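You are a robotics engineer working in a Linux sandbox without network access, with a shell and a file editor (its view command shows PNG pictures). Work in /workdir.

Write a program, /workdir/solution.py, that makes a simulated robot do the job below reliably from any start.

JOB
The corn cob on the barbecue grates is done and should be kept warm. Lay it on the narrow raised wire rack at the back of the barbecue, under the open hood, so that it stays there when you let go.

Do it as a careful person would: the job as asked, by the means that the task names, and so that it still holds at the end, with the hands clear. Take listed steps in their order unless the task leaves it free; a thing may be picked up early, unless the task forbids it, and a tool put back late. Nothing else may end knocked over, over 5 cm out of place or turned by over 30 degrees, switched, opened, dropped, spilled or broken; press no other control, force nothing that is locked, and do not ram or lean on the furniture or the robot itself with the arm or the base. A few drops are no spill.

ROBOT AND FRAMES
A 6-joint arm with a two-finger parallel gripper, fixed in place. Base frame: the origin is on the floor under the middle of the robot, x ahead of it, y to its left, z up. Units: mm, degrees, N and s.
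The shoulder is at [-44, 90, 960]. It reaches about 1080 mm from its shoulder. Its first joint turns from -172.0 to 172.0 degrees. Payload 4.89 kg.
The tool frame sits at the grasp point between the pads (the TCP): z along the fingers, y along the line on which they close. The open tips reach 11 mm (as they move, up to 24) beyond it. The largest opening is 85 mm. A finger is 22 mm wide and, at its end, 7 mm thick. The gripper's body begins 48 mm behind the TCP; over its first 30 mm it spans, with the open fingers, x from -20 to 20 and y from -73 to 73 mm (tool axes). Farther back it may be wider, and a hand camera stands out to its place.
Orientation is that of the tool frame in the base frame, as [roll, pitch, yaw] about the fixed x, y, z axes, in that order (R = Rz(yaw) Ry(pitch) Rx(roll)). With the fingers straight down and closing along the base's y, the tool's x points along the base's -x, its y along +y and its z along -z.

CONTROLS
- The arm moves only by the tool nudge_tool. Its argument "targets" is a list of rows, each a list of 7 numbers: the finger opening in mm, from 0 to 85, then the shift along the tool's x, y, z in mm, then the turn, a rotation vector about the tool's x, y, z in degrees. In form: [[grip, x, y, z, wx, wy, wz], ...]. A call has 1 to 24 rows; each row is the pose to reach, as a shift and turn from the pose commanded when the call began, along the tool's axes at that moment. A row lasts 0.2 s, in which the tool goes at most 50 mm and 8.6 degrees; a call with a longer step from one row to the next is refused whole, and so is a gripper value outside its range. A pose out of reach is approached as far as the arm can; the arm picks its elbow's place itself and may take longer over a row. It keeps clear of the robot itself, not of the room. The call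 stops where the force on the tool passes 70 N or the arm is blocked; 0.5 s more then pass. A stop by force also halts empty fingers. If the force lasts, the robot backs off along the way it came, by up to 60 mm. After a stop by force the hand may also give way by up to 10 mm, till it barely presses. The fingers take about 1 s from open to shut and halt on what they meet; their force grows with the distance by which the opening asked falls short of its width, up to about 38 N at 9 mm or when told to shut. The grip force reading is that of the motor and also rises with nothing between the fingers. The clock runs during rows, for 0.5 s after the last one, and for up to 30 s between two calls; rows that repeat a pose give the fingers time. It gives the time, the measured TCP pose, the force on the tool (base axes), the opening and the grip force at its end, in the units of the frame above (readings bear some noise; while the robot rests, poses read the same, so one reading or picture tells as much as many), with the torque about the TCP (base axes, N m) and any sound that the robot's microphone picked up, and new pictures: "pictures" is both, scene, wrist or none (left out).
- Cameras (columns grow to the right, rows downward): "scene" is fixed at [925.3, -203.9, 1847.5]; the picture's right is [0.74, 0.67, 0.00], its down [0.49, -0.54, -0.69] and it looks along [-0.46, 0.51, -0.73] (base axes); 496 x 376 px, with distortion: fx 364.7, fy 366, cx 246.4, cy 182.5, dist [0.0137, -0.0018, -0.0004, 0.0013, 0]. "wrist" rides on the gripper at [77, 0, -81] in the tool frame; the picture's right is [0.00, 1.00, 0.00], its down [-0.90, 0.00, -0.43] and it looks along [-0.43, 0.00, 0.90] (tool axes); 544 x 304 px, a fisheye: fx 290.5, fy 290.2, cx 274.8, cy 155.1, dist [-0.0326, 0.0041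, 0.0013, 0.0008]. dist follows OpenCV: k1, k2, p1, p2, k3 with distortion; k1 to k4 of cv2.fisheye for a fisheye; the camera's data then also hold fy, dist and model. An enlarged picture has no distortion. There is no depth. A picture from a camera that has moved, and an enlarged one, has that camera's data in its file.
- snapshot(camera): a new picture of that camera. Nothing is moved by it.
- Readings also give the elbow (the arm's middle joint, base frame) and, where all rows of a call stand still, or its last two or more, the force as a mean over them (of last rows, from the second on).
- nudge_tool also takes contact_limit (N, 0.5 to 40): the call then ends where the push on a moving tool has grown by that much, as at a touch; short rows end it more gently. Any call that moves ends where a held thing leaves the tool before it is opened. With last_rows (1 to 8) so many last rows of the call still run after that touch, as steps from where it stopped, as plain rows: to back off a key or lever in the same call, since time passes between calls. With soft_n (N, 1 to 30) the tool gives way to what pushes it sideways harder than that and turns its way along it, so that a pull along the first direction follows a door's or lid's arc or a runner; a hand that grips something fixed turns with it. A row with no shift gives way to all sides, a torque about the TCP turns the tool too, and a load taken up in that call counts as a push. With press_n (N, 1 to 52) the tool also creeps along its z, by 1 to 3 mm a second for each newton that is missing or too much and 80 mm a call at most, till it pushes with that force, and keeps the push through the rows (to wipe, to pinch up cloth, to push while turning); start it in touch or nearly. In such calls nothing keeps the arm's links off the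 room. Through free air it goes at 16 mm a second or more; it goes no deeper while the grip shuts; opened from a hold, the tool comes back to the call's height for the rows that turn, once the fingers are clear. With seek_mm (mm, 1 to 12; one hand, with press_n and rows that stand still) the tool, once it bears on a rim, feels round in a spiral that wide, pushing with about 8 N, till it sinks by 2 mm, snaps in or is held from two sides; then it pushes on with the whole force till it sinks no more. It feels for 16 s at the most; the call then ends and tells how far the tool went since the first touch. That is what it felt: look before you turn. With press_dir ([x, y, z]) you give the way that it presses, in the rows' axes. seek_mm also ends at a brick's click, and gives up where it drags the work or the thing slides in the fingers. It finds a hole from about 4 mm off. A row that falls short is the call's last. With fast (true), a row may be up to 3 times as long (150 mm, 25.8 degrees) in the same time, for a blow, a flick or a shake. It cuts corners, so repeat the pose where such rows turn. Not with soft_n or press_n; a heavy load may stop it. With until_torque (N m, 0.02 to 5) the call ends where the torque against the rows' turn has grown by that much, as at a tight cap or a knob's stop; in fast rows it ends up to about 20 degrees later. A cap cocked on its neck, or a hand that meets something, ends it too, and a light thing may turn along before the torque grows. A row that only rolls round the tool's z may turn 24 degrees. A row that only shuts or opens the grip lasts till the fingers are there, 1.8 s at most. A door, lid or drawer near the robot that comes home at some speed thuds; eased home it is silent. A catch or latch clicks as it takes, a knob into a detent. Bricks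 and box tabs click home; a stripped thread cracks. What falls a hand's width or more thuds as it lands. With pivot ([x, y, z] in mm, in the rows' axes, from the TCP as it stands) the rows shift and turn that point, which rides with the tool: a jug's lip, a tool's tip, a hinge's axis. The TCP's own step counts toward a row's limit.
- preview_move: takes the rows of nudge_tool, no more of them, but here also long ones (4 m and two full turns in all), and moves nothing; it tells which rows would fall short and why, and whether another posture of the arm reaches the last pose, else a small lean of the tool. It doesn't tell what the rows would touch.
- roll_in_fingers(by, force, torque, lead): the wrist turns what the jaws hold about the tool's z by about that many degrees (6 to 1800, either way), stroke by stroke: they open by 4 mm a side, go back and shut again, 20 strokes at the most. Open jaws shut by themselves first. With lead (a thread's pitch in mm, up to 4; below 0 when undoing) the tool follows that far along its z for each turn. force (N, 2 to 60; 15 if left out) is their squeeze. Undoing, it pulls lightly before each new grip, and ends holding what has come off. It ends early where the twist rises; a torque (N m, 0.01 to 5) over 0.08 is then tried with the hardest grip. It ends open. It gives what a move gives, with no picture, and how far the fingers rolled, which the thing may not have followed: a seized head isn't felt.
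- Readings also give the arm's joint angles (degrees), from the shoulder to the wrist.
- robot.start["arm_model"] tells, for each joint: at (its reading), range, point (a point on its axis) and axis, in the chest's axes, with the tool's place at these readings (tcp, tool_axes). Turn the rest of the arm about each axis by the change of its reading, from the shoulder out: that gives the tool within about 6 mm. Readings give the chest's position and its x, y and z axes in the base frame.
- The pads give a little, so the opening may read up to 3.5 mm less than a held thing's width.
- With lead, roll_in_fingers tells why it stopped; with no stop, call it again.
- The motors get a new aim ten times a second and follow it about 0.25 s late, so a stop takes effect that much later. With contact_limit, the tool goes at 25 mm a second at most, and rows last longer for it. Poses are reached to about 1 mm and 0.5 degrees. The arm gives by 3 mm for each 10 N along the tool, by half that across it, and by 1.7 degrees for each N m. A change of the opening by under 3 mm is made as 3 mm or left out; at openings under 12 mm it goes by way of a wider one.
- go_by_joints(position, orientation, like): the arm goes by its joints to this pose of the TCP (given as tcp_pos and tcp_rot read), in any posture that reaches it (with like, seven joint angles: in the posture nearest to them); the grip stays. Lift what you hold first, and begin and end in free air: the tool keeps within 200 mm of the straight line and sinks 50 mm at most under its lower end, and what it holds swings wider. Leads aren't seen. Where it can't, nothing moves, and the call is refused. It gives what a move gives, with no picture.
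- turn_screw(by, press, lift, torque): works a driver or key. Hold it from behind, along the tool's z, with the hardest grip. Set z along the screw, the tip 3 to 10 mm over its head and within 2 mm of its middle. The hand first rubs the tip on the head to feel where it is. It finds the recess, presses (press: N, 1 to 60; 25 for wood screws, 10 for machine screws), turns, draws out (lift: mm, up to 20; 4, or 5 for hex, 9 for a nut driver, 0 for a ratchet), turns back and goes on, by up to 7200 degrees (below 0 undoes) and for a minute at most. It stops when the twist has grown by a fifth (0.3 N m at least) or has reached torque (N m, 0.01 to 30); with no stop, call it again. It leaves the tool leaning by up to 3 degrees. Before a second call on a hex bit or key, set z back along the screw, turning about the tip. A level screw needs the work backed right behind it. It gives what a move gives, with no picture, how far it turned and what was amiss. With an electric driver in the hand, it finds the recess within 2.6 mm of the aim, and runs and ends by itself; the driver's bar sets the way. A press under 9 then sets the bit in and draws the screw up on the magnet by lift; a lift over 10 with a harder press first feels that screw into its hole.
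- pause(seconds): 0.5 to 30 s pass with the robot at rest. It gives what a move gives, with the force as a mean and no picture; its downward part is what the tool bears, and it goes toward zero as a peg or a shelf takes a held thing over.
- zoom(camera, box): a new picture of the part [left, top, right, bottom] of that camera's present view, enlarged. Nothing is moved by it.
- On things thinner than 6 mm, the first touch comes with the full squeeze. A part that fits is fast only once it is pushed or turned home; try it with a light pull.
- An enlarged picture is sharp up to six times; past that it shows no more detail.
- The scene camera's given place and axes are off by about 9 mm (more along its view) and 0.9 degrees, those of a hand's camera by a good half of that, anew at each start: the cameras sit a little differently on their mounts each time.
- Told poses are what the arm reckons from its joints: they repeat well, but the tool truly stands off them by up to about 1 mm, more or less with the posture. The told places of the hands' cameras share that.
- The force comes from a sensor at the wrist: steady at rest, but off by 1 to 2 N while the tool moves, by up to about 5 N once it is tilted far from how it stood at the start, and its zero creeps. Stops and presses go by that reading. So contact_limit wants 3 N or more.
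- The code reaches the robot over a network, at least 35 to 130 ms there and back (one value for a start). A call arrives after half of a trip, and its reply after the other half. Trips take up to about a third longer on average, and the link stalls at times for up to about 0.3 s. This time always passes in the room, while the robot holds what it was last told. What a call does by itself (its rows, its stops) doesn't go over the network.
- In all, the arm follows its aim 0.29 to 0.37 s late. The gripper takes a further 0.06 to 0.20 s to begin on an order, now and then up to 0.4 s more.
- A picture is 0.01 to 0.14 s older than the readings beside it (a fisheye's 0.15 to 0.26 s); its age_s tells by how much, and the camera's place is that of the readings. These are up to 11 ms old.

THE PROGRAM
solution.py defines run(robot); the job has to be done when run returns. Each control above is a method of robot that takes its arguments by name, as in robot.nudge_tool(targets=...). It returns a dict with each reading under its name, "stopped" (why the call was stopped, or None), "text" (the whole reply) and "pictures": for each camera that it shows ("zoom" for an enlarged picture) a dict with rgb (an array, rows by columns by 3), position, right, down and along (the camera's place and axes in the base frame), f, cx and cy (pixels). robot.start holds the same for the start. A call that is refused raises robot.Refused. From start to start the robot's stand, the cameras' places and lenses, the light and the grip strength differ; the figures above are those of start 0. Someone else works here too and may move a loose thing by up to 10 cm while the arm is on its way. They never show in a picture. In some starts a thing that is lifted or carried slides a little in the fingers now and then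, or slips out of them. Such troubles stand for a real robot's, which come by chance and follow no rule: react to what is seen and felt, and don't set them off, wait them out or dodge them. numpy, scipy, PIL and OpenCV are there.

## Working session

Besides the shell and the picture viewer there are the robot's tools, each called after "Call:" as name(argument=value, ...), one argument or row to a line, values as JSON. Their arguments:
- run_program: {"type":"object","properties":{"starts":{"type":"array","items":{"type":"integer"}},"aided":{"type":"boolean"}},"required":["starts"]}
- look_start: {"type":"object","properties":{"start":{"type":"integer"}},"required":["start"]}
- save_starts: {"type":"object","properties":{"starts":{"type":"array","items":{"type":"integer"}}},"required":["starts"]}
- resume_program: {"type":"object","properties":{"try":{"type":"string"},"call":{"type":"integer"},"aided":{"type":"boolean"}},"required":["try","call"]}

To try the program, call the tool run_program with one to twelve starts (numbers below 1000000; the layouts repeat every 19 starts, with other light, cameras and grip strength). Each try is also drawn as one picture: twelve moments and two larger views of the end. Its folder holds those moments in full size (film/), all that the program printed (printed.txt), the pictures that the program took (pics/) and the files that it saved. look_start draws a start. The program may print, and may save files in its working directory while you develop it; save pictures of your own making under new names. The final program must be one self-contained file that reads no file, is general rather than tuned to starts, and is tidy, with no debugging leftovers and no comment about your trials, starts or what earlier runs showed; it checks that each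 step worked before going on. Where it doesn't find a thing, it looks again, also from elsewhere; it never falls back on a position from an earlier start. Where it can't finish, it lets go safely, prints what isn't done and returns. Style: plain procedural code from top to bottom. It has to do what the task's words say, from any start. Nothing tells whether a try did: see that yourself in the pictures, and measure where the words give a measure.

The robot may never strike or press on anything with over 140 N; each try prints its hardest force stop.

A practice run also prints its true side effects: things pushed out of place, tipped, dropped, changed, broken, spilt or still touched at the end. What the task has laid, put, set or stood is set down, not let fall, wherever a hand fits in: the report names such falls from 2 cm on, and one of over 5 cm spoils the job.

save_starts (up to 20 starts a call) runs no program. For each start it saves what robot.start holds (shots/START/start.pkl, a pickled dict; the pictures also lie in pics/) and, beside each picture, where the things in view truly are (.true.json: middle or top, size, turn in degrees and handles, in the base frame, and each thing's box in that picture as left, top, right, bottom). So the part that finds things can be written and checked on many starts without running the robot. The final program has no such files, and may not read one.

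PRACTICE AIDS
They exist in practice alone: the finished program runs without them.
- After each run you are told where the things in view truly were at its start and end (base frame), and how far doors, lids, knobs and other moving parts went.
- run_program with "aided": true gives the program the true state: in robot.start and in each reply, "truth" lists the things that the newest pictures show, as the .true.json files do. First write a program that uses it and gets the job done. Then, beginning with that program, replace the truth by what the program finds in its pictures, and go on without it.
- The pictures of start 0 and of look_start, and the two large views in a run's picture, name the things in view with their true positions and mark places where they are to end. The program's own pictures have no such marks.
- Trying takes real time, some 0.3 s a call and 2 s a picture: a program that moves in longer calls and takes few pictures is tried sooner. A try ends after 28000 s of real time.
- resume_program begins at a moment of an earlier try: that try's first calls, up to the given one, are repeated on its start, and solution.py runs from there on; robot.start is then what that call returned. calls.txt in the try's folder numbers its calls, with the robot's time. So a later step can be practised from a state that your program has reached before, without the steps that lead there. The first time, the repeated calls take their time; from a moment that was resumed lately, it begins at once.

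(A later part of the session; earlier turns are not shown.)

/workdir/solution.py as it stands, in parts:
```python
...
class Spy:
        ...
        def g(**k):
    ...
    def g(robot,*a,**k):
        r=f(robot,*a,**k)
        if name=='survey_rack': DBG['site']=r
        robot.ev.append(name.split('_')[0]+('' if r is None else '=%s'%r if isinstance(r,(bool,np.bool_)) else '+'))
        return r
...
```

```bash
cd /workdir && wc -l dev/part1.py dev/part2.py && cat dev/part1.py
```

```text
  272 dev/part1.py
  325 dev/part2.py
  597 total
"""Lay the corn cob from the barbecue's grates on the warming rack.

Lengths are in mm and angles in degrees. Places at the barbecue are given as
(along, back, up) from the point of the rack's front bar nearest to the robot.
"""
import cv2
import numpy as np
from scipy import ndimage, optimize
from scipy.spatial.transform import Rotation

UP = np.array([0.0, 0.0, 1.0])
SHOULDER = np.array([60.0, 0.0, 960.0])

# The cob is modelled as a row of balls on its axis, from the husk to the tip.
COB_RADIUS = 25.0
BALL_PLACES = np.arange(-110.0, 115.0, 4.0)
BALL_RADII = np.interp(BALL_PLACES, [-110, -90, -75, -62, -46, -34, 30, 60, 85, 100, 114],
                       [22, 22, 18.5, 15, 23, 25, 25, 24.2, 21.8, 18.5, 13])
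BALANCE_POINT = 12.0
WARM_GREY = np.array([1.08, 1.0, 0.92], np.float32)

# The rack, from its front bar: the height of its wires and the (back, up) of its rear rail.
RACK_TOP = 8.0
REAR_RAIL = (161.0, 28.0)

# The hand. A cover overhangs the rack, so the hand goes in aslant, midway between bar and cover.
OPEN = 85.0
COB_AHEAD = 6.0  # from the TCP to the held cob's axis
SHUT_TIPS = 24.5  # from the TCP to the shut fingertips
LAY_TILT = 45.0
LAY_START = (6.0, 69.0)
LAY_END = (43.0, 32.0)
NUDGE_TILT = 60.0
NUDGE_TO = 70.0
WELL_INSIDE = 54.0

# Viewpoints of the wrist camera, as the TCP's (back, up) and the tool's tilt.
BAR_VIEWS = ((-60, 160, 35), (-70, 110, 55), (-125, 35, 75))
RACK_VIEW = (-85, 110, 50)
GRATES_VIEW = (-250, 110, 15)


# ---------------------------------------------------------------- geometry

def unit(vector):
    return vector / np.linalg.norm(vector, axis=-1, keepdims=True)


def level(vector):
    return unit(vector * [1.0, 1.0, 0.0])


def turned(vector, axis, degrees):
    return Rotation.from_rotvec(axis * degrees, degrees=True).apply(vector)


def tool_axes(x, z):
    return np.column_stack([x, np.cross(z, x), z])


def camera_model(picture):
    """Gives a picture's axes, its camera matrix and its distortion."""
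    axes = np.array([picture["right"], picture["down"], picture["along"]], float)
    matrix = np.array([[picture["f"], 0, picture["cx"]],
                       [0, picture.get("fy", picture["f"]), picture["cy"]], [0, 0, 1]], float)
    return axes, matrix, np.array(picture.get("dist", np.zeros(5)), float)


def project(picture, points):
    """Gives the pixels of points; those behind the camera land outside the picture."""
    axes, matrix, dist = camera_model(picture)
    seen = (points - picture["position"]) @ axes.T
    flat = seen[..., :2] / np.maximum(seen[..., 2:], 1e-6)
    r = np.maximum(np.linalg.norm(flat, axis=-1, keepdims=True), 1e-9)
    if picture.get("model") == "fisheye":
        angle = np.arctan(r)
        flat = flat / r * angle * np.polyval([*dist[::-1], 1], angle ** 2)
    else:
        flat = flat * np.polyval([dist[1], dist[0], 1], np.minimum(r, 2) ** 2)
    pixels = flat * np.diag(matrix)[:2] + matrix[:2, 2]
    pixels[unit(seen)[..., 2] < 0.2] = -100
    return pixels


def rays_through(picture, pixels):
    axes, matrix, dist = camera_model(picture)
    undistort = (cv2.fisheye if picture.get("model") == "fisheye" else cv2).undistortPoints
    flat = undistort(np.array(pixels, float).reshape(-1, 1, 2), matrix, dist).reshape(-1, 2)
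    return unit(np.column_stack([flat, np.ones(len(flat))]) @ axes)


def brightness_at(picture, points):
    """Samples the picture at a grid of points; gives -1 outside of it."""
    pixels = project(picture, points).astype(np.float32)
    grey = picture["rgb"].astype(np.float32).mean(axis=2)
    return cv2.remap(grey, pixels[..., 0], pixels[..., 1], cv2.INTER_LINEAR, borderValue=-1)


# ---------------------------------------------------------------- seeing the cob

def without_cast(rgb):
    """Smooths a picture and takes out its colour cast, since most of the surroundings are a warm grey."""
    colour = cv2.GaussianBlur(rgb.astype(np.float32), (0, 0), 0.8)
    usable = colour[(colour.min(axis=2) > 20) & (colour.max(axis=2) < 220)]
    if len(usable) < 1000:
        return colour
    return colour * WARM_GREY / np.median(usable / usable[:, 1:2], axis=0)


def is_on_dark(grey, patch):
    """Tells whether a patch stands out from dark surroundings, as on the grates or the rack."""
    distance = cv2.distanceTransform((~patch).astype(np.uint8), cv2.DIST_L2, 3)
    around = (distance > 3) & (distance < 9)
    inner = np.median(grey[patch])
    return inner > 45 and around.any() and np.median(grey[around]) < 0.6 * inner


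def cob_patches(picture):
    """Gives the masks of patches that look like the cob, in shade or in glaring sun."""
    red, green, blue = np.moveaxis(without_cast(picture["rgb"]), 2, 0)
    scale = np.maximum(red, green) + 15
    yellow = ((np.minimum(red, green) - blue) / scale > 0.14) & (abs(red - green) / scale < 0.25)
    yellow &= green > np.minimum(0.3 * ndimage.maximum_filter(green, 15), 65)
    glare = green > 0.8 * green.max()
    patches = []
    for mask in [yellow & (green > 40)] + [(yellow & (green > dim)) | glare for dim in (27, 42, 65, 95, 140)]:
        labels, _ = ndimage.label(ndimage.binary_opening(ndimage.binary_fill_holes(mask), iterations=2))
        for label in 1 + np.flatnonzero(np.bincount(labels.ravel())[1:] > 150):
            patch = (labels == label).astype(np.uint8)
            radius = max(2, int(0.4 * cv2.distanceTransform(np.pad(patch, 1), cv2.DIST_L2, 3).max()))
            disc = cv2.getStructuringElement(cv2.MORPH_ELLIPSE, (2 * radius + 1,) * 2)
            count, parts = cv2.connectedComponents(cv2.morphologyEx(patch, cv2.MORPH_OPEN, disc))
            for part in (parts == k for k in range(1, count)):
                if part.sum() > 150 and yellow[part].mean() > 0.1 and is_on_dark(green, part):
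                    patches.append(part)
    return sorted(patches, key=np.sum, reverse=True)[:30]


def outline_of(picture, patch):
    """Gives the camera's place and the rays through the patch's outline, but for the picture's edge."""
    pixels = cv2.findContours(patch.astype(np.uint8), cv2.RETR_EXTERNAL, cv2.CHAIN_APPROX_NONE)[0][0][:, 0]
    pixels = pixels[::len(pixels) // 200 + 1]
    within = np.all((pixels > 0) & (pixels < np.array(patch.shape[::-1]) - 1), axis=1)
    return picture["position"], rays_through(picture, pixels)[within]


def outline_misses(outline, centre, axis):
    """Tells by how much each ray of an outline passes outside the modelled cob."""
    eye, rays = outline
    balls = centre + np.outer(BALL_PLACES, axis) - eye
    gaps = np.sqrt(np.maximum((balls ** 2).sum(axis=1) - (rays @ balls.T) ** 2, 0))
    return (gaps - BALL_RADII).min(axis=1)


def fit_cob(outlines, centre, axis):
    """Shifts and turns the modelled cob till it matches the outlines; in one view it stays level."""
    side = unit(np.cross(UP, axis))
    rise = UP * (len(outlines) > 1)

    def placed(change):
        return centre + change[:3], unit(axis + (change[3] * side + change[4] * rise) / 100)

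    def misses(change):
        return np.concatenate([outline_misses(o, *placed(change)) for o in outlines] + [change / 200])

    change = np.zeros(5)
    for loss, scale in (("soft_l1", 4.0), ("cauchy", 1.5)):
        change = optimize.least_squares(misses, change, loss=loss, f_scale=scale, x_scale=10.0,
                                        ftol=1e-4, max_nfev=30).x
    return placed(change)


def match_of(picture, patch, centre, axis):
    """Rates from 0 to 1 how well the modelled cob explains a patch; both its flanks have to show."""
    eye, rays = outline = outline_of(picture, patch)
    allowed = max(3.0, 1.5 * np.linalg.norm(centre - eye) / picture["f"])
    fits = 1 / (1 + (outline_misses(outline, centre, axis) / allowed) ** 4)
    balls = centre + np.outer(BALL_PLACES, axis)
    stretches = np.argmax(rays @ unit(balls - eye).T, axis=1) // 5
    on_left = rays @ np.cross(centre - eye, axis) > 0
    flanked = set(stretches[on_left & (fits > 0.5)]) & set(stretches[~on_left & (fits > 0.5)])
    columns, rows = np.round(project(picture, balls)).astype(int).T
    inside = (columns >= 0) & (columns < patch.shape[1]) & (rows >= 0) & (rows < patch.shape[0])
    if len(flanked) < 5 or not inside.any():
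        return 0.0
    return fits.mean() * patch[rows[inside], columns[inside]].mean()


def spot_cob(picture, is_possible, pointing=None):
    """Looks in one picture for a cob lying at a possible place. Gives the best match, or None.

    Its size tells its distance. pointing tells roughly where its tip points, if that is known.
    """
    eye, found = picture["position"], []
    for patch in cob_patches(picture):
        outline = outline_of(picture, patch)
        rows, columns = np.nonzero(patch)
        rays = rays_through(picture, np.column_stack([columns, rows])[::len(rows) // 400 + 1])
        middle = unit(rays.mean(axis=0))
        if len(outline[1]) < 20 or middle[2] > -0.1:
            continue
        lengthwise, across = np.linalg.svd(rays - middle, full_matrices=False)[2][:2]
        axis = level(lengthwise - middle * lengthwise[2] / middle[2])
        distances = COB_RADIUS / np.percentile(abs(rays @ across), 97) * np.arange(0.75, 1.3, 0.08)
        for way in (axis, -axis) if pointing is None else [axis if axis @ pointing > 0 else -axis]:
            guesses = [eye + d * middle + shift * way for d in distances for shift in range(-75, 76, 15)]
            guess = min(guesses, key=lambda g: np.minimum(abs(outline_misses(outline, g, way)), 10).mean())
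            centre, way = fit_cob([outline], guess, way)
            match = match_of(picture, patch, centre, way)
            if match > 0.6 and is_possible(centre):
                found.append({"centre": centre, "axis": way, "outline": outline, "match": match,
                              "rating": match * patch.sum() ** 0.25})
    return max(found, key=lambda cob: cob["rating"], default=None)


def at_height(cob, height):
    """Slides a cob that was seen in one picture along the line of sight to a known height."""
    eye = cob["outline"][0]
    sight = cob["centre"] - eye
    return dict(cob, centre=eye + sight * (height - eye[2]) / sight[2])


# ---------------------------------------------------------------- seeing the barbecue

def grate_direction(picture, spot):
    """Gives the way in which the grates' bars around a spot run, away from the robot."""
    steps = np.arange(-160, 160, 2.0)
    x, y = np.meshgrid(steps, steps)
    grey = brightness_at(picture, spot + np.stack([x, y, 0 * x], axis=-1))
    logs = np.log(np.maximum(grey, 0) + 15)
    stripes = np.tanh(4 * (logs - ndimage.gaussian_filter(logs, 4))) * (grey >= 0)
    window = np.hanning(len(steps))
    power = abs(np.fft.fft2(stripes * np.outer(window, window), (1024, 1024)))
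    fx, fy = np.meshgrid(*[np.fft.fftfreq(1024, 2.0)] * 2)
    band = (np.hypot(fx, fy) > 1 / 28) & (np.hypot(fx, fy) < 1 / 14)
    peak = np.argmax(power * band)
    if power.flat[peak] < 8 * np.median(power[band]) + 100:
        return None
    bars = unit(np.array([-fy.flat[peak], fx.flat[peak], 0.0]))
    return bars if bars @ spot > 0 else -bars


def line_strength(picture, back, places, mount_error):
    """Rates how much a thin bright bar along the barbecue shows at each (back, up) place."""
    along = np.cross(back, UP)
    angles = np.radians(np.arange(-20, 130, 0.1))
    facing = np.sign(picture["along"] @ along)
    pitch, swing = np.meshgrid(angles, facing * np.radians(np.arange(-3, 28, 0.5)))
    rays = np.stack([np.sin(swing), np.cos(swing) * np.sin(pitch), -np.cos(swing) * np.cos(pitch)], -1)
    grey = brightness_at(picture, picture["position"] + rays @ np.array([along, back, UP]))
    profile = np.sqrt(ndimage.gaussian_filter1d(np.median(np.maximum(grey, 0), axis=0), 1.5))
    eye = picture["position"] + np.multiply.outer(mount_error, picture["right"])
    ahead, below = places[0] - eye @ back, eye @ UP - places[1]
    angle, width = np.arctan2(ahead, below), 10 / np.maximum(np.hypot(ahead, below), 50)
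    left, a, b, c, right = (np.interp(angle + k * width, angles, profile) for k in (-1, -0.3, 0, 0.3, 1))
    return np.maximum((a + b + c) / 3 - (left + right) / 2, 0.05)


def locate_bar(pictures, origin, back, backs, ups, mount_errors):
    """Searches a grid about an origin for the rack's front bar, with the rear rail where it belongs.

    Gives a point of the bar, the wrist camera's sideways mounting error and whether both bars show clearly.
    """
    b, h, error = np.meshgrid(origin @ back + backs, origin[2] + ups, mount_errors)
    front = np.mean([np.log(line_strength(p, back, (b, h), error)) for p in pictures], axis=0)
    rear = np.mean([np.log(line_strength(p, back, (b + REAR_RAIL[0], h + REAR_RAIL[1]), error) + 0.3)
                    for p in pictures], axis=0)
    rear = ndimage.maximum_filter(rear, int(14 / (backs[1] - backs[0])))
    best = np.argmax(front + rear)
    bar = origin + (b.flat[best] - origin @ back) * back + (h.flat[best] - origin[2]) * UP
    DBG.setdefault('q',[]).append((round(np.exp(front.flat[best]),1),round(np.exp(rear.flat[best]),1)))
    return bar, error.flat[best], front.flat[best] > np.log(2.5) and rear.flat[best] > np.log(1.5)
```

```bash
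cd /workdir && cat dev/part2.py
```

```text
# ---------------------------------------------------------------- moving and looking
# "now" holds the robot's newest readings and "site" what is known of the barbecue.

def pose_of(now):
    axes = Rotation.from_euler("xyz", now["tcp_rot"], degrees=True).as_matrix()
    return np.array(now["tcp_pos"], float), axes


def is_holding(now):
    return 1.3 * COB_RADIUS < now["grip_width"] < 2.4 * COB_RADIUS and now["gripper_force"] > 5


def place_at(site, along, back, up):
    return site["origin"] + along * site["along"] + back * site["back"] + up * UP


def site_place(site, point):
    return np.array([site["along"], site["back"], UP]) @ (point - site["origin"])


def leaning(site, tilt, rolled=False):
    """Gives the tool's axes with the fingers tilted from straight down toward the back."""
    return tool_axes(site["along"] if rolled else -site["along"], turned(-UP, site["along"], tilt))


def glide(robot, now, position, axes, grip, step=30.0, **options):
    """Moves straight to a pose, easing in and out. Gives why it was stopped, or None."""
    for _ in range(4):
        start, start_axes = pose_of(now)
        shift = (position - start) @ start_axes
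        turn = Rotation.from_matrix(start_axes.T @ axes).as_rotvec(degrees=True)
        count = int(max(np.linalg.norm(shift) / step, np.linalg.norm(turn) / 5.5)) + 2
        times = np.linspace(0, 1, min(count, 24) + 1)[1:]
        shares = min(1, 24 / count) * times ** 2 * (3 - 2 * times)
        rows = [[grip, *(share * shift), *(share * turn)] for share in shares]
        now.update(robot.nudge_tool(targets=rows, **options))
        if now["stopped"] or count <= 24:
            break
    return now["stopped"]


def travel(robot, now, position, axes, grip=OPEN, step=30.0):
    """Moves the empty hand through free air."""
    stopped = glide(robot, now, position, axes, grip, step)
    if stopped or np.linalg.norm(pose_of(now)[0] - position) > 30:
        raise RuntimeError(f"the arm did not get where it should ({stopped or 'out of reach'})")


def set_fingers(robot, now, grip):
    now.update(robot.nudge_tool(targets=[[grip, 0, 0, 0, 0, 0, 0]]))


def roll_over(robot, now):
    """Rolls the empty hand by half a turn, the way that its last joint has room for."""
    step = -18.0 if now["joint angles"][-1] > 0 else 18.0
    now.update(robot.nudge_tool(targets=[[OPEN, 0, 0, 0, 0, 0, step * k] for k in range(1, 11)]))


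def let_go(robot, now):
    """Opens the fingers just enough to free what they hold, and draws them straight back."""
    grip = min(now["grip_width"] + 8, OPEN)
    set_fingers(robot, now, grip)
    position, axes = pose_of(now)
    glide(robot, now, position - 55 * axes[:, 2], axes, grip, step=6)


def wrist_picture(robot, now, mount_error=0.0):
    """Takes a picture once the arm has settled, and corrects the camera's place in it."""
    now.update(robot.pause(seconds=0.5))
    picture = dict(robot.snapshot(camera="wrist")["pictures"]["wrist"])
    picture["position"] = np.array(picture["position"]) + mount_error * np.array(picture["right"])
    return picture


def scene_picture(robot):
    return robot.snapshot(camera="scene")["pictures"]["scene"]


def view_from(robot, now, site, along, view, rolled=False):
    back, up, tilt = view
    travel(robot, now, place_at(site, along, back, up), leaning(site, tilt, rolled))
    return wrist_picture(robot, now, site.get("mount error", 0.0))


# ---------------------------------------------------------------- finding things

def is_at_worktop(point):
    return 720 < point[2] < 1180 and np.linalg.norm(point - SHOULDER) < 1100


def is_on_rack(site, point):
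    _, back, up = site_place(site, point)
    return -40 < back < REAR_RAIL[0] + 30 and -40 < up < 100


def is_on_grates(site, point):
    _, back, up = site_place(site, point)
    return -450 < back < REAR_RAIL[0] and -280 < up < -130


def site_around(picture):
    """Gives axes for the barbecue with their origin in the cob, if it shows on the grates."""
    cob = spot_cob(picture, is_at_worktop)
    back = grate_direction(picture, cob["centre"] - COB_RADIUS * UP) if cob else None
    return None if back is None else {"origin": cob["centre"], "along": np.cross(back, UP), "back": back}


def find_barbecue(robot, now):
    """Finds the cob and the way the grates run, from afar and then from above."""
    home, home_axes = pose_of(now)
    for swing in (0, -25, 25, -50, 50):
        if swing:
            axes = turned(home_axes.T, UP, swing).T
            travel(robot, now, SHOULDER + turned(home - SHOULDER, UP, swing), axes)
        rough = site_around(scene_picture(robot)) or site_around(wrist_picture(robot, now))
        if rough is None:
            continue
        up = max(330, site_place(rough, home)[2] - 130)
        for along, back, tilt in ((-40, -50, 5), (-120, -110, 20)):
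            site = site_around(view_from(robot, now, rough, along, (back, up, tilt)))
            if site:
                return site
    raise RuntimeError("the cob was not found on the grates")


def survey_rack(robot, now, grates):
    """Measures the rack's front bar from afar, then from near with the hand either way up.

    Rolling the hand over tells how far the wrist camera sits off its given place.
    """
    ahead, aside = grates["back"], grates["along"]
    robot_along, robot_back, _ = site_place(grates, SHOULDER)
    for along in robot_along + np.array([60.0, -30.0, 150.0]):
        back = min(0.0, robot_back + 520)
        pictures = [view_from(robot, now, grates, along, (back, up, tilt))
                    for up, tilt in ((420, 60), (320, 70), (230, 80))]
        bar = place_at(grates, along, 0, 0)
        bar, _, clear = locate_bar(pictures, bar, ahead, np.arange(100, 480, 2.0), np.arange(100, 340, 2.0), [0.0])
        if not clear:
            continue
        site = {"origin": bar, "along": aside, "back": ahead}
        for rolled in (False, True):
            pictures += [view_from(robot, now, site, 0, view, rolled) for view in BAR_VIEWS]
            roll_over(robot, now)
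        steps = np.arange(-24, 24.1, 0.75)
        site["origin"], site["mount error"], clear = locate_bar(pictures, bar, ahead, steps, steps, steps[10:-10])
        if clear:
            return site
    raise RuntimeError("the warming rack was not found")


def cob_on_rack(robot, now, site, point):
    """Looks at the rack near a point. Gives the cob if it lies there, or None."""
    picture = view_from(robot, now, site, np.clip(site_place(site, point)[0], -300, 300), RACK_VIEW)
    cob = spot_cob(picture, lambda centre: is_on_rack(site, centre))
    return at_height(cob, site["origin"][2] + RACK_TOP + COB_RADIUS) if cob else None


def find_cob(robot, now, site, expected):
    """Searches rack and grates for the cob, first where it is expected."""
    def is_possible(point):
        return is_on_rack(site, point) or is_on_grates(site, point)

    along, _, up = site_place(site, expected)
    views = ((0, RACK_VIEW), (-90, GRATES_VIEW))
    for shift in (0, -220, 220, -110):
        for offset, view in views if up > 0 else views[::-1]:
            picture = view_from(robot, now, site, np.clip(along + shift + offset, -300, 300), view)
            cob = spot_cob(picture, is_possible) or spot_cob(scene_picture(robot), is_possible)
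            if cob and is_on_rack(site, cob["centre"]):
                cob = cob_on_rack(robot, now, site, cob["centre"])
            if cob:
                return cob
    raise RuntimeError("it was not found again, on the rack or on the grates")


# ---------------------------------------------------------------- handling the cob

def across_cob(site, cob, tilt):
    """Gives the tool's axes for fingers that close across the cob, the camera away from the rack."""
    x = level(cob["axis"]) * (1 if cob["axis"] @ (site["along"] + 0.6 * site["back"]) < 0 else -1)
    return turned(tool_axes(x, -UP).T, site["along"], tilt).T


def lean_for(site, cob):
    """Tells how far the hand has to tilt over the cob to stay clear of the rack."""
    return np.clip((site_place(site, cob["centre"])[1] + 130) / 3, 0, 20)


def measure_cob(robot, now, site, cob):
    """Looks at the cob from the front and from above. Gives its place if both views agree."""
    outlines = []
    for tilt, gain in ((40, 0.5), (0, 1.5)):
        axes = across_cob(site, cob, tilt + gain * lean_for(site, cob))
        travel(robot, now, cob["centre"] - 170 * axes[:, 2], axes)
        picture = wrist_picture(robot, now, site["mount error"])
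        cob = spot_cob(picture, lambda centre: is_on_grates(site, centre))
        if cob is None:
            return None
        outlines.append(cob["outline"])
    centre, axis = fit_cob(outlines, cob["centre"], cob["axis"])
    agree = all(np.median(abs(outline_misses(outline, centre, axis))) < 3 for outline in outlines)
    return {"centre": centre, "axis": axis} if agree else None


def is_still_there(robot, now, site, cob):
    picture = wrist_picture(robot, now, site["mount error"])
    seen = spot_cob(picture, lambda centre: is_on_grates(site, centre), cob["axis"])
    if seen is None or seen["axis"] @ cob["axis"] < 0.97:
        return False
    shift = at_height(seen, cob["centre"][2])["centre"] - cob["centre"]
    return abs(shift @ seen["axis"]) < 20 and np.linalg.norm(np.cross(shift, seen["axis"])) < 9


def reach_round_cob(robot, now, site, cob):
    """Brings the open fingers down round the cob's balance point. Tells whether that worked."""
    cob = measure_cob(robot, now, site, cob)
    if cob is None:
        return False
    measured_twice = np.linalg.norm(cob["centre"] - site.get("last measured", 0)) < 8
    site["last measured"] = cob["centre"]
    x = across_cob(site, cob, 0)[:, 0]
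    z = leaning(site, lean_for(site, cob))[:, 2]
    axes = tool_axes(x, unit(z - (z @ x) * x))
    grasp = cob["centre"] + BALANCE_POINT * cob["axis"] - COB_AHEAD * axes[:, 2]
    if unit(np.cross(axes[:, 2], site["along"])) @ (grasp - site["origin"]) < 80:
        raise RuntimeError("the cob lies under the rack, out of the hand's reach")
    if glide(robot, now, grasp - 55 * axes[:, 2], axes, OPEN, step=10, contact_limit=10):
        return False
    if not (measured_twice or is_still_there(robot, now, site, cob)):
        return False
    glide(robot, now, grasp, axes, OPEN, contact_limit=8)
    return np.linalg.norm(pose_of(now)[0] - grasp) < 6


def touch_down(robot, now, site):
    """Feels the held cob down onto the rack. Tells whether it arrived there.

    After an early touch, a firmer push lets a cob that hangs askew settle in the fingers.
    """
    for limit in (3, 7):
        touched = glide(robot, now, place_at(site, 0, *LAY_END), leaning(site, LAY_TILT), 0,
                        step=3.5, contact_limit=limit)
        if not touched or not is_holding(now):
            return False
        if site_place(site, pose_of(now)[0])[2] < LAY_END[1] + 16 + limit:
            return True
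    return False


def move_cob_to_rack(robot, now, site):
    """Grips the cob, carries it over the grates and lowers it on the rack, or else back where it lay."""
    grasp, axes = pose_of(now)
    route = [(grasp - 55 * axes[:, 2], axes),
             (place_at(site, 0, -150, site_place(site, grasp)[2] + 100), leaning(site, 25)),
             (place_at(site, 0, -90, LAY_START[1]), leaning(site, LAY_TILT)),
             (place_at(site, 0, *LAY_START), leaning(site, LAY_TILT))]
    set_fingers(robot, now, 0)
    passed = 0
    while passed < len(route) and is_holding(now) and not glide(robot, now, *route[passed], 0, step=22):
        passed += 1
    if passed == len(route) and is_holding(now) and touch_down(robot, now, site):
        return
    for pose in route[:passed][::-1]:
        if is_holding(now):
            glide(robot, now, *pose, 0, step=22)
    if is_holding(now):
        glide(robot, now, grasp + 8 * axes[:, 2], axes, 0, step=4, contact_limit=8)


def nudge_cob(robot, now, site, cob):
    """Eases the cob from the rack's open front edge to its middle with the shut fingertips."""
    along, back, _ = site_place(site, cob["centre"] + BALANCE_POINT * cob["axis"])
    axes = leaning(site, NUDGE_TILT)
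    height = RACK_TOP + COB_RADIUS - 5
    outside, before, behind = (place_at(site, along, tips, height) - SHUT_TIPS * axes[:, 2]
                               for tips in (-50, min(back, WELL_INSIDE) - 45, NUDGE_TO - COB_RADIUS))
    travel(robot, now, outside, axes, 0)
    set_fingers(robot, now, 0)
    if not glide(robot, now, before, axes, 0, step=8, contact_limit=8):
        glide(robot, now, behind, axes, 0, step=3, contact_limit=8)
    travel(robot, now, outside, axes, 0, step=15)


def stays_put(robot, now, site, cob):
    now.update(robot.pause(seconds=2.0))
    later = cob_on_rack(robot, now, site, cob["centre"])
    return later is not None and abs((later["centre"] - cob["centre"]) @ site["back"]) < 8


def give_up(robot, now):
    """Sets down whatever is still held, and draws the hand back."""
    if is_holding(now):
        position, axes = pose_of(now)
        glide(robot, now, position - 350 * UP, axes, 0, contact_limit=5)
    let_go(robot, now)


# ---------------------------------------------------------------- the job

def run(robot):
    now = dict(robot.start)
    try:
        grates = find_barbecue(robot, now)
        site = survey_rack(robot, now, grates)
        expected = grates["origin"]
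        for _ in range(12):
            cob = find_cob(robot, now, site, expected)
            if is_on_grates(site, cob["centre"]):
                if reach_round_cob(robot, now, site, cob):
                    move_cob_to_rack(robot, now, site)
                let_go(robot, now)
            elif site_place(site, cob["centre"])[1] < WELL_INSIDE:
                nudge_cob(robot, now, site, cob)
            elif stays_put(robot, now, site, cob):
                travel(robot, now, place_at(site, 0, *GRATES_VIEW[:2]), leaning(site, LAY_TILT))
                print("Done: the cob lies on the warming rack.")
                return
            expected = pose_of(now)[0]
        raise RuntimeError("repeated attempts did not leave it lying well inside the rack")
    except (RuntimeError, robot.Refused) as trouble:
        print(f"Not done: the cob is not known to lie safely on the warming rack; {trouble}.")
        give_up(robot, now)
```

```bash
cd /workdir && cp dev/part1.py dev/part1_dev.py && cp dev/part2.py dev/part2_dev.py && python3 - <<'EOF'
p=open('dev/part1.py').read()
lines=[l for l in p.split('\n') if 'DBG' not in l]
p='\n'.join(lines)
p=p.replace('''                found.append({"centre": centre, "axis": way, "outline": outline, "match": match,
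                              "rating": match * patch.sum() ** 0.25})
''','''                rating = match * patch.sum() ** 0.25
                found.append({"centre": centre, "axis": way, "outline": outline, "rating": rating})
''')
p=p.replace('''BALANCE_POINT = 12.0
WARM_GREY = np.array([1.08, 1.0, 0.92], np.float32)
''','''BALANCE_POINT = 12.0

# The usual colour of the surroundings, as red, green and blue over green.
WARM_GREY = np.array([1.08, 1.0, 0.92], np.float32)
''')
p=p.replace('''LAY_START = (6.0, 69.0)
LAY_END = (43.0, 32.0)
NUDGE_TILT = 60.0
NUDGE_TO = 70.0
WELL_INSIDE = 54.0
''','''LAY_START = (6.0, 69.0)  # the TCP's (back, up) where the way down to the rack begins
LAY_END = (43.0, 32.0)  # and where it ends at the latest
NUDGE_TILT = 60.0
NUDGE_TO = 70.0  # how far behind the front bar the cob is eased
WELL_INSIDE = 54.0  # how far behind it the cob has to lie at the least
''')
open('dev/part1.py','w').write(p)
EOF
cat dev/part1.py dev/part2.py > solution.py && python3 -c "import solution; print('ok')" && grep -n "DBG\|truth\|open(\|print" solution.py; awk 'length>115' solution.py; python3 -m pyflakes solution.py 2>&1 | head; wc -l solution.py; sed -n 265,285p solution.py
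```

```text
ok
592:                print("Done: the cob lies on the warming rack.")
597:        print(f"Not done: the cob is not known to lie safely on the warming rack; {trouble}.")
python3.13: No module named pyflakes
598 solution.py
    """
    b, h, error = np.meshgrid(origin @ back + backs, origin[2] + ups, mount_errors)
    front = np.mean([np.log(line_strength(p, back, (b, h), error)) for p in pictures], axis=0)
    rear = np.mean([np.log(line_strength(p, back, (b + REAR_RAIL[0], h + REAR_RAIL[1]), error) + 0.3)
                    for p in pictures], axis=0)
    rear = ndimage.maximum_filter(rear, int(14 / (backs[1] - backs[0])))
    best = np.argmax(front + rear)
    bar = origin + (b.flat[best] - origin @ back) * back + (h.flat[best] - origin[2]) * UP
    return bar, error.flat[best], front.flat[best] > np.log(2.5) and rear.flat[best] > np.log(1.5)


# ---------------------------------------------------------------- moving and looking
# "now" holds the robot's newest readings and "site" what is known of the barbecue.

def pose_of(now):
    axes = Rotation.from_euler("xyz", now["tcp_rot"], degrees=True).as_matrix()
    return np.array(now["tcp_pos"], float), axes


def is_holding(now):
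    return 1.3 * COB_RADIUS < now["grip_width"] < 2.4 * COB_RADIUS and now["gripper_force"] > 5
```

```bash
cd /workdir && python3 - <<'EOF'
import ast,builtins,re
src=open('solution.py').read()
t=ast.parse(src)
top=set()
for n in t.body:
    if isinstance(n,ast.FunctionDef): top.add(n.name)
    elif isinstance(n,ast.Assign):
        for x in n.targets: top.add(x.id)
    elif isinstance(n,(ast.Import,ast.ImportFrom)):
        for a in n.names: top.add(a.asname or a.name)
loads={n.id for n in ast.walk(t) if isinstance(n,ast.Name) and isinstance(n.ctx,ast.Load)}
print('unused top', top-loads)
for f in t.body:
    if isinstance(f,ast.FunctionDef):
        st={n.id for n in ast.walk(f) if isinstance(n,ast.Name) and isinstance(n.ctx,ast.Store)}|{a.arg for g in ast.walk(f) if isinstance(g,(ast.FunctionDef,ast.Lambda)) for a in g.args.args}|{g.name for g in ast.walk(f) if isinstance(g,ast.FunctionDef) and g is not f}|{h.name for h in ast.walk(f) if isinstance(h,ast.ExceptHandler)}
        ld={n.id for n in ast.walk(f) if isinstance(n,ast.Name) and isinstance(n.ctx,ast.Load)}
        u=st-ld-{'_'}; m=ld-st-top-set(dir(builtins))
        if u or m: print(f.name,'unused',u,'missing',m)
EOF
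```

```text
unused top {'run'}
glide unused set() missing {'options'}
```

Call:
run_program(
  starts=[3001,3002,3003,3004,3005,3006,3007,3008,3009,3010],
)

```text
start 3001: the program ran to its end; ended at 111 s after 76 calls; force stops 0; side effects: none; picture: runs/021_start3001/film.png
truly, at the start (base frame, mm): corn cob middle [644.0, 89.0, 960.0], turned -33.0 degrees; warming rack middle [618.0, 629.0, 1185.0], turned -45.0 degrees
truly, at the end (base frame, mm): corn cob middle [674.0, 560.0, 1205.0], turned -45.0 degrees; warming rack middle [618.0, 629.0, 1185.0], turned -45.0 degrees; smoker lid middle [549.0, 417.0, 949.0], turned -45.0 degrees; smoker box middle [549.0, 417.0, 903.0], turned -45.0 degrees; grill grate middle [671.0, 295.0, 925.0], turned -45.0 degrees; grill hood middle [669.0, 678.0, 1358.0], turned to 95.0 degrees (shut 0.0, open 95.0); grill grate middle [391.0, 575.0, 925.0], turned -45.0 degrees
truly, parts that move: grill hood turns from 0 (shut) to 95 (open) degrees: 95 at the start, 95 to 95 on the way, 95 at the end; fourth burner knob turns from 0 (shut) to 180 (open) degrees: 0 at the start, 0 to 0 on the way, 0 at the end; third burner knob turns from 0 (shut) to 180 (open) degrees: 0 at the start, 0 to 0 on the way, 0 at the end; right igniter button slides from 0 (shut) to 5 (open) mm: -0 at the start, -0 to -0 on the way, -0 at the end; right rear burner knob turns from 0 (shut) to 180 (open) degrees: 0 at the start, 0 to 0 on the way, 0 at the end; left igniter button slides from 0 (shut) to 5 (open) mm: -0 at the start, -0 to -0 on the way, -0 at the end; grill drip tray slides from 0 (shut) to 440 (open) mm: 0 at the start, 0 to 0 on the way, 0 at the end
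Done: the cob lies on the warming rack.

start 3002: the program ran to its end; ended at 111 s after 76 calls; force stops 0; side effects: none; picture: runs/021_start3002/film.png
truly, at the start (base frame, mm): corn cob middle [609.0, 125.0, 960.0], turned -33.0 degrees; warming rack middle [582.0, 664.0, 1185.0], turned -45.0 degrees
truly, at the end (base frame, mm): corn cob middle [676.0, 554.0, 1205.0], turned -42.0 degrees; warming rack middle [582.0, 664.0, 1185.0], turned -45.0 degrees; smoker lid middle [514.0, 453.0, 949.0], turned -45.0 degrees; grill grate middle [636.0, 331.0, 925.0], turned -45.0 degrees; smoker box middle [514.0, 453.0, 903.0], turned -45.0 degrees; grill hood middle [633.0, 713.0, 1358.0], turned to 95.0 degrees (shut 0.0, open 95.0)
truly, parts that move: grill hood turns from 0 (shut) to 95 (open) degrees: 95 at the start, 95 to 95 on the way, 95 at the end; right rear burner knob turns from 0 (shut) to 180 (open) degrees: 0 at the start, 0 to 0 on the way, 0 at the end; fourth burner knob turns from 0 (shut) to 180 (open) degrees: 0 at the start, 0 to 0 on the way, 0 at the end; third burner knob turns from 0 (shut) to 180 (open) degrees: 0 at the start, 0 to 0 on the way, 0 at the end; right igniter button slides from 0 (shut) to 5 (open) mm: -0 at the start, -0 to -0 on the way, -0 at the end
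Done: the cob lies on the warming rack.

start 3003: the program ran to its end; ended at 113 s after 76 calls; force stops 0; side effects: none; picture: runs/021_start3003/film.png
truly, at the start (base frame, mm): corn cob middle [786.0, 89.0, 960.0], turned -33.0 degrees; warming rack middle [759.0, 629.0, 1185.0], turned -45.0 degrees
truly, at the end (base frame, mm): corn cob middle [746.0, 633.0, 1205.0], turned -45.0 degrees; warming rack middle [759.0, 629.0, 1185.0], turned -45.0 degrees; smoker lid middle [691.0, 417.0, 949.0], turned -45.0 degrees; grill grate middle [533.0, 575.0, 925.0], turned -45.0 degrees; grill hood middle [810.0, 678.0, 1358.0], turned to 95.0 degrees (shut 0.0, open 95.0); smoker box middle [691.0, 417.0, 903.0], turned -45.0 degrees
truly, parts that move: left igniter button slides from 0 (shut) to 5 (open) mm: -0 at the start, -0 to -0 on the way, -0 at the end; grill hood turns from 0 (shut) to 95 (open) degrees: 95 at the start, 95 to 95 on the way, 95 at the end; third burner knob turns from 0 (shut) to 180 (open) degrees: 0 at the start, 0 to 0 on the way, 0 at the end; right igniter button slides from 0 (shut) to 5 (open) mm: -0 at the start, -0 to -0 on the way, -0 at the end; right rear burner knob turns from 0 (shut) to 180 (open) degrees: 0 at the start, 0 to 0 on the way, 0 at the end; fourth burner knob turns from 0 (shut) to 180 (open) degrees: 0 at the start, 0 to 0 on the way, 0 at the end; grill drip tray slides from 0 (shut) to 440 (open) mm: 0 at the start, 0 to 0 on the way, 0 at the end
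Done: the cob lies on the warming rack.

start 3004: the program ran to its end; ended at 120 s after 76 calls; force stops 0; side effects: none; picture: runs/021_start3004/film.png
truly, at the start (base frame, mm): corn cob middle [680.0, 195.0, 960.0], turned -33.0 degrees; warming rack middle [653.0, 735.0, 1185.0], turned -45.0 degrees
truly, at the end (base frame, mm): corn cob middle [749.0, 617.0, 1205.0], turned -42.0 degrees; warming rack middle [653.0, 735.0, 1185.0], turned -45.0 degrees; smoker lid middle [585.0, 523.0, 949.0], turned -45.0 degrees; grill grate middle [707.0, 401.0, 925.0], turned -45.0 degrees; smoker box middle [585.0, 523.0, 903.0], turned -45.0 degrees; grill hood middle [704.0, 784.0, 1358.0], turned to 95.0 degrees (shut 0.0, open 95.0)
truly, parts that move: grill hood turns from 0 (shut) to 95 (open) degrees: 95 at the start, 95 to 95 on the way, 95 at the end; right rear burner knob turns from 0 (shut) to 180 (open) degrees: 0 at the start, 0 to 0 on the way, 0 at the end; fourth burner knob turns from 0 (shut) to 180 (open) degrees: 0 at the start, 0 to 0 on the way, 0 at the end; third burner knob turns from 0 (shut) to 180 (open) degrees: 0 at the start, 0 to 0 on the way, 0 at the end; right igniter button slides from 0 (shut) to 5 (open) mm: -0 at the start, -0 to -0 on the way, -0 at the end
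Done: the cob lies on the warming rack.

start 3005: the program ran to its end; ended at 116 s after 76 calls; force stops 0; side effects: none; picture: runs/021_start3005/film.png
truly, at the start (base frame, mm): corn cob middle [609.0, 54.0, 960.0], turned -33.0 degrees; warming rack middle [582.0, 593.0, 1185.0], turned -45.0 degrees
truly, at the end (base frame, mm): corn cob middle [641.0, 519.0, 1205.0], turned -46.0 degrees; warming rack middle [582.0, 594.0, 1185.0], turned -45.0 degrees; smoker lid middle [514.0, 382.0, 949.0], turned -45.0 degrees; smoker box middle [514.0, 382.0, 903.0], turned -45.0 degrees; grill grate middle [636.0, 260.0, 925.0], turned -45.0 degrees; grill hood middle [633.0, 642.0, 1358.0], turned to 95.0 degrees (shut 0.0, open 95.0); grill grate middle [356.0, 540.0, 925.0], turned -45.0 degrees
truly, parts that move: grill hood turns from 0 (shut) to 95 (open) degrees: 95 at the start, 95 to 95 on the way, 95 at the end; fourth burner knob turns from 0 (shut) to 180 (open) degrees: 0 at the start, 0 to 0 on the way, 0 at the end; third burner knob turns from 0 (shut) to 180 (open) degrees: 0 at the start, 0 to 0 on the way, 0 at the end; right igniter button slides from 0 (shut) to 5 (open) mm: -0 at the start, -0 to -0 on the way, -0 at the end; right rear burner knob turns from 0 (shut) to 180 (open) degrees: 0 at the start, 0 to 0 on the way, 0 at the end; left igniter button slides from 0 (shut) to 5 (open) mm: -0 at the start, -0 to -0 on the way, -0 at the end; grill drip tray slides from 0 (shut) to 440 (open) mm: 0 at the start, 0 to 0 on the way, 0 at the end
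Done: the cob lies on the warming rack.

start 3006: the program ran to its end; ended at 115 s after 76 calls; force stops 0; side effects: none; picture: runs/021_start3006/film.png
truly, at the start (base frame, mm): corn cob middle [609.0, 195.0, 960.0], turned -33.0 degrees; warming rack middle [582.0, 735.0, 1185.0], turned -45.0 degrees
truly, at the end (base frame, mm): corn cob middle [711.0, 583.0, 1205.0], turned -45.0 degrees; warming rack middle [582.0, 735.0, 1185.0], turned -45.0 degrees; grill grate middle [636.0, 402.0, 925.0], turned -45.0 degrees; smoker lid middle [514.0, 523.0, 949.0], turned -45.0 degrees; smoker box middle [514.0, 523.0, 903.0], turned -45.0 degrees
truly, parts that move: grill hood turns from 0 (shut) to 95 (open) degrees: 95 at the start, 95 to 95 on the way, 95 at the end; right rear burner knob turns from 0 (shut) to 180 (open) degrees: 0 at the start, 0 to 0 on the way, 0 at the end; fourth burner knob turns from 0 (shut) to 180 (open) degrees: 0 at the start, 0 to 0 on the way, 0 at the end; third burner knob turns from 0 (shut) to 180 (open) degrees: 0 at the start, 0 to 0 on the way, 0 at the end; right igniter button slides from 0 (shut) to 5 (open) mm: -0 at the start, -0 to -0 on the way, -0 at the end
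Done: the cob lies on the warming rack.

start 3007: the program ran to its end; ended at 114 s after 76 calls; force stops 0; side effects: none; picture: runs/021_start3007/film.png
truly, at the start (base frame, mm): corn cob middle [680.0, 125.0, 960.0], turned -33.0 degrees; warming rack middle [653.0, 664.0, 1185.0], turned -45.0 degrees
truly, at the end (base frame, mm): corn cob middle [702.0, 591.0, 1205.0], turned -44.0 degrees; warming rack middle [653.0, 664.0, 1185.0], turned -45.0 degrees; smoker lid middle [585.0, 453.0, 949.0], turned -45.0 degrees; smoker box middle [585.0, 453.0, 903.0], turned -45.0 degrees; grill grate middle [707.0, 331.0, 925.0], turned -45.0 degrees; grill hood middle [704.0, 713.0, 1358.0], turned to 95.0 degrees (shut 0.0, open 95.0); grill grate middle [427.0, 611.0, 925.0], turned -45.0 degrees
truly, parts that move: grill hood turns from 0 (shut) to 95 (open) degrees: 95 at the start, 95 to 95 on the way, 95 at the end; fourth burner knob turns from 0 (shut) to 180 (open) degrees: 0 at the start, 0 to 0 on the way, 0 at the end; third burner knob turns from 0 (shut) to 180 (open) degrees: 0 at the start, 0 to 0 on the way, 0 at the end; right igniter button slides from 0 (shut) to 5 (open) mm: -0 at the start, -0 to -0 on the way, -0 at the end; right rear burner knob turns from 0 (shut) to 180 (open) degrees: 0 at the start, 0 to 0 on the way, 0 at the end; left igniter button slides from 0 (shut) to 5 (open) mm: -0 at the start, -0 to -0 on the way, -0 at the end; grill drip tray slides from 0 (shut) to 440 (open) mm: 0 at the start, 0 to 0 on the way, 0 at the end
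Done: the cob lies on the warming rack.

start 3008: the program ran to its end; ended at 119 s after 76 calls; force stops 0; side effects: none; picture: runs/021_start3008/film.png
truly, at the start (base frame, mm): corn cob middle [644.0, 89.0, 960.0], turned -33.0 degrees; warming rack middle [618.0, 629.0, 1185.0], turned -45.0 degrees
truly, at the end (base frame, mm): corn cob middle [674.0, 545.0, 1205.0], turned -46.0 degrees; warming rack middle [618.0, 629.0, 1185.0], turned -45.0 degrees; smoker lid middle [549.0, 417.0, 949.0], turned -45.0 degrees; smoker box middle [549.0, 417.0, 903.0], turned -45.0 degrees; grill grate middle [671.0, 295.0, 925.0], turned -45.0 degrees; grill hood middle [669.0, 677.0, 1358.0], turned to 95.0 degrees (shut 0.0, open 95.0); grill grate middle [391.0, 575.0, 925.0], turned -45.0 degrees
truly, parts that move: grill hood turns from 0 (shut) to 95 (open) degrees: 95 at the start, 95 to 95 on the way, 95 at the end; right rear burner knob turns from 0 (shut) to 180 (open) degrees: 0 at the start, 0 to 0 on the way, 0 at the end; fourth burner knob turns from 0 (shut) to 180 (open) degrees: 0 at the start, 0 to 0 on the way, 0 at the end; right igniter button slides from 0 (shut) to 5 (open) mm: -0 at the start, -0 to -0 on the way, -0 at the end; third burner knob turns from 0 (shut) to 180 (open) degrees: 0 at the start, 0 to 0 on the way, 0 at the end
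Done: the cob lies on the warming rack.

start 3009: the program ran to its end; ended at 115 s after 76 calls; force stops 0; side effects: none; picture: runs/021_start3009/film.png
truly, at the start (base frame, mm): corn cob middle [609.0, 125.0, 960.0], turned -33.0 degrees; warming rack middle [582.0, 664.0, 1185.0], turned -45.0 degrees
truly, at the end (base frame, mm): corn cob middle [676.0, 552.0, 1205.0], turned -45.0 degrees; warming rack middle [583.0, 664.0, 1185.0], turned -45.0 degrees; smoker lid middle [514.0, 453.0, 949.0], turned -45.0 degrees; grill grate middle [636.0, 331.0, 925.0], turned -45.0 degrees; smoker box middle [514.0, 453.0, 903.0], turned -45.0 degrees; grill hood middle [633.0, 713.0, 1358.0], turned to 95.0 degrees (shut 0.0, open 95.0)
truly, parts that move: grill hood turns from 0 (shut) to 95 (open) degrees: 95 at the start, 95 to 95 on the way, 95 at the end; right rear burner knob turns from 0 (shut) to 180 (open) degrees: 0 at the start, 0 to 0 on the way, 0 at the end; fourth burner knob turns from 0 (shut) to 180 (open) degrees: 0 at the start, 0 to 0 on the way, 0 at the end; third burner knob turns from 0 (shut) to 180 (open) degrees: 0 at the start, 0 to 0 on the way, 0 at the end; right igniter button slides from 0 (shut) to 5 (open) mm: -0 at the start, -0 to -0 on the way, -0 at the end
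Done: the cob lies on the warming rack.

start 3010: the program ran to its end; ended at 116 s after 76 calls; force stops 0; side effects: none; picture: runs/021_start3010/film.png
truly, at the start (base frame, mm): corn cob middle [786.0, 89.0, 960.0], turned -33.0 degrees; warming rack middle [759.0, 629.0, 1185.0], turned -45.0 degrees
truly, at the end (base frame, mm): corn cob middle [749.0, 622.0, 1205.0], turned -46.0 degrees; warming rack middle [759.0, 629.0, 1185.0], turned -45.0 degrees; smoker lid middle [691.0, 417.0, 949.0], turned -45.0 degrees; grill grate middle [533.0, 575.0, 925.0], turned -45.0 degrees; grill hood middle [810.0, 678.0, 1358.0], turned to 95.0 degrees (shut 0.0, open 95.0); smoker box middle [691.0, 417.0, 903.0], turned -45.0 degrees
truly, parts that move: left igniter button slides from 0 (shut) to 5 (open) mm: -0 at the start, -0 to -0 on the way, -0 at the end; grill hood turns from 0 (shut) to 95 (open) degrees: 95 at the start, 95 to 95 on the way, 95 at the end; fourth burner knob turns from 0 (shut) to 180 (open) degrees: 0 at the start, 0 to 0 on the way, 0 at the end; third burner knob turns from 0 (shut) to 180 (open) degrees: 0 at the start, 0 to 0 on the way, 0 at the end; right igniter button slides from 0 (shut) to 5 (open) mm: -0 at the start, -0 to -0 on the way, -0 at the end; right rear burner knob turns from 0 (shut) to 180 (open) degrees: 0 at the start, 0 to 0 on the way, 0 at the end; grill drip tray slides from 0 (shut) to 440 (open) mm: 0 at the start, 0 to 0 on the way, 0 at the end
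Done: the cob lies on the warming rack.
```

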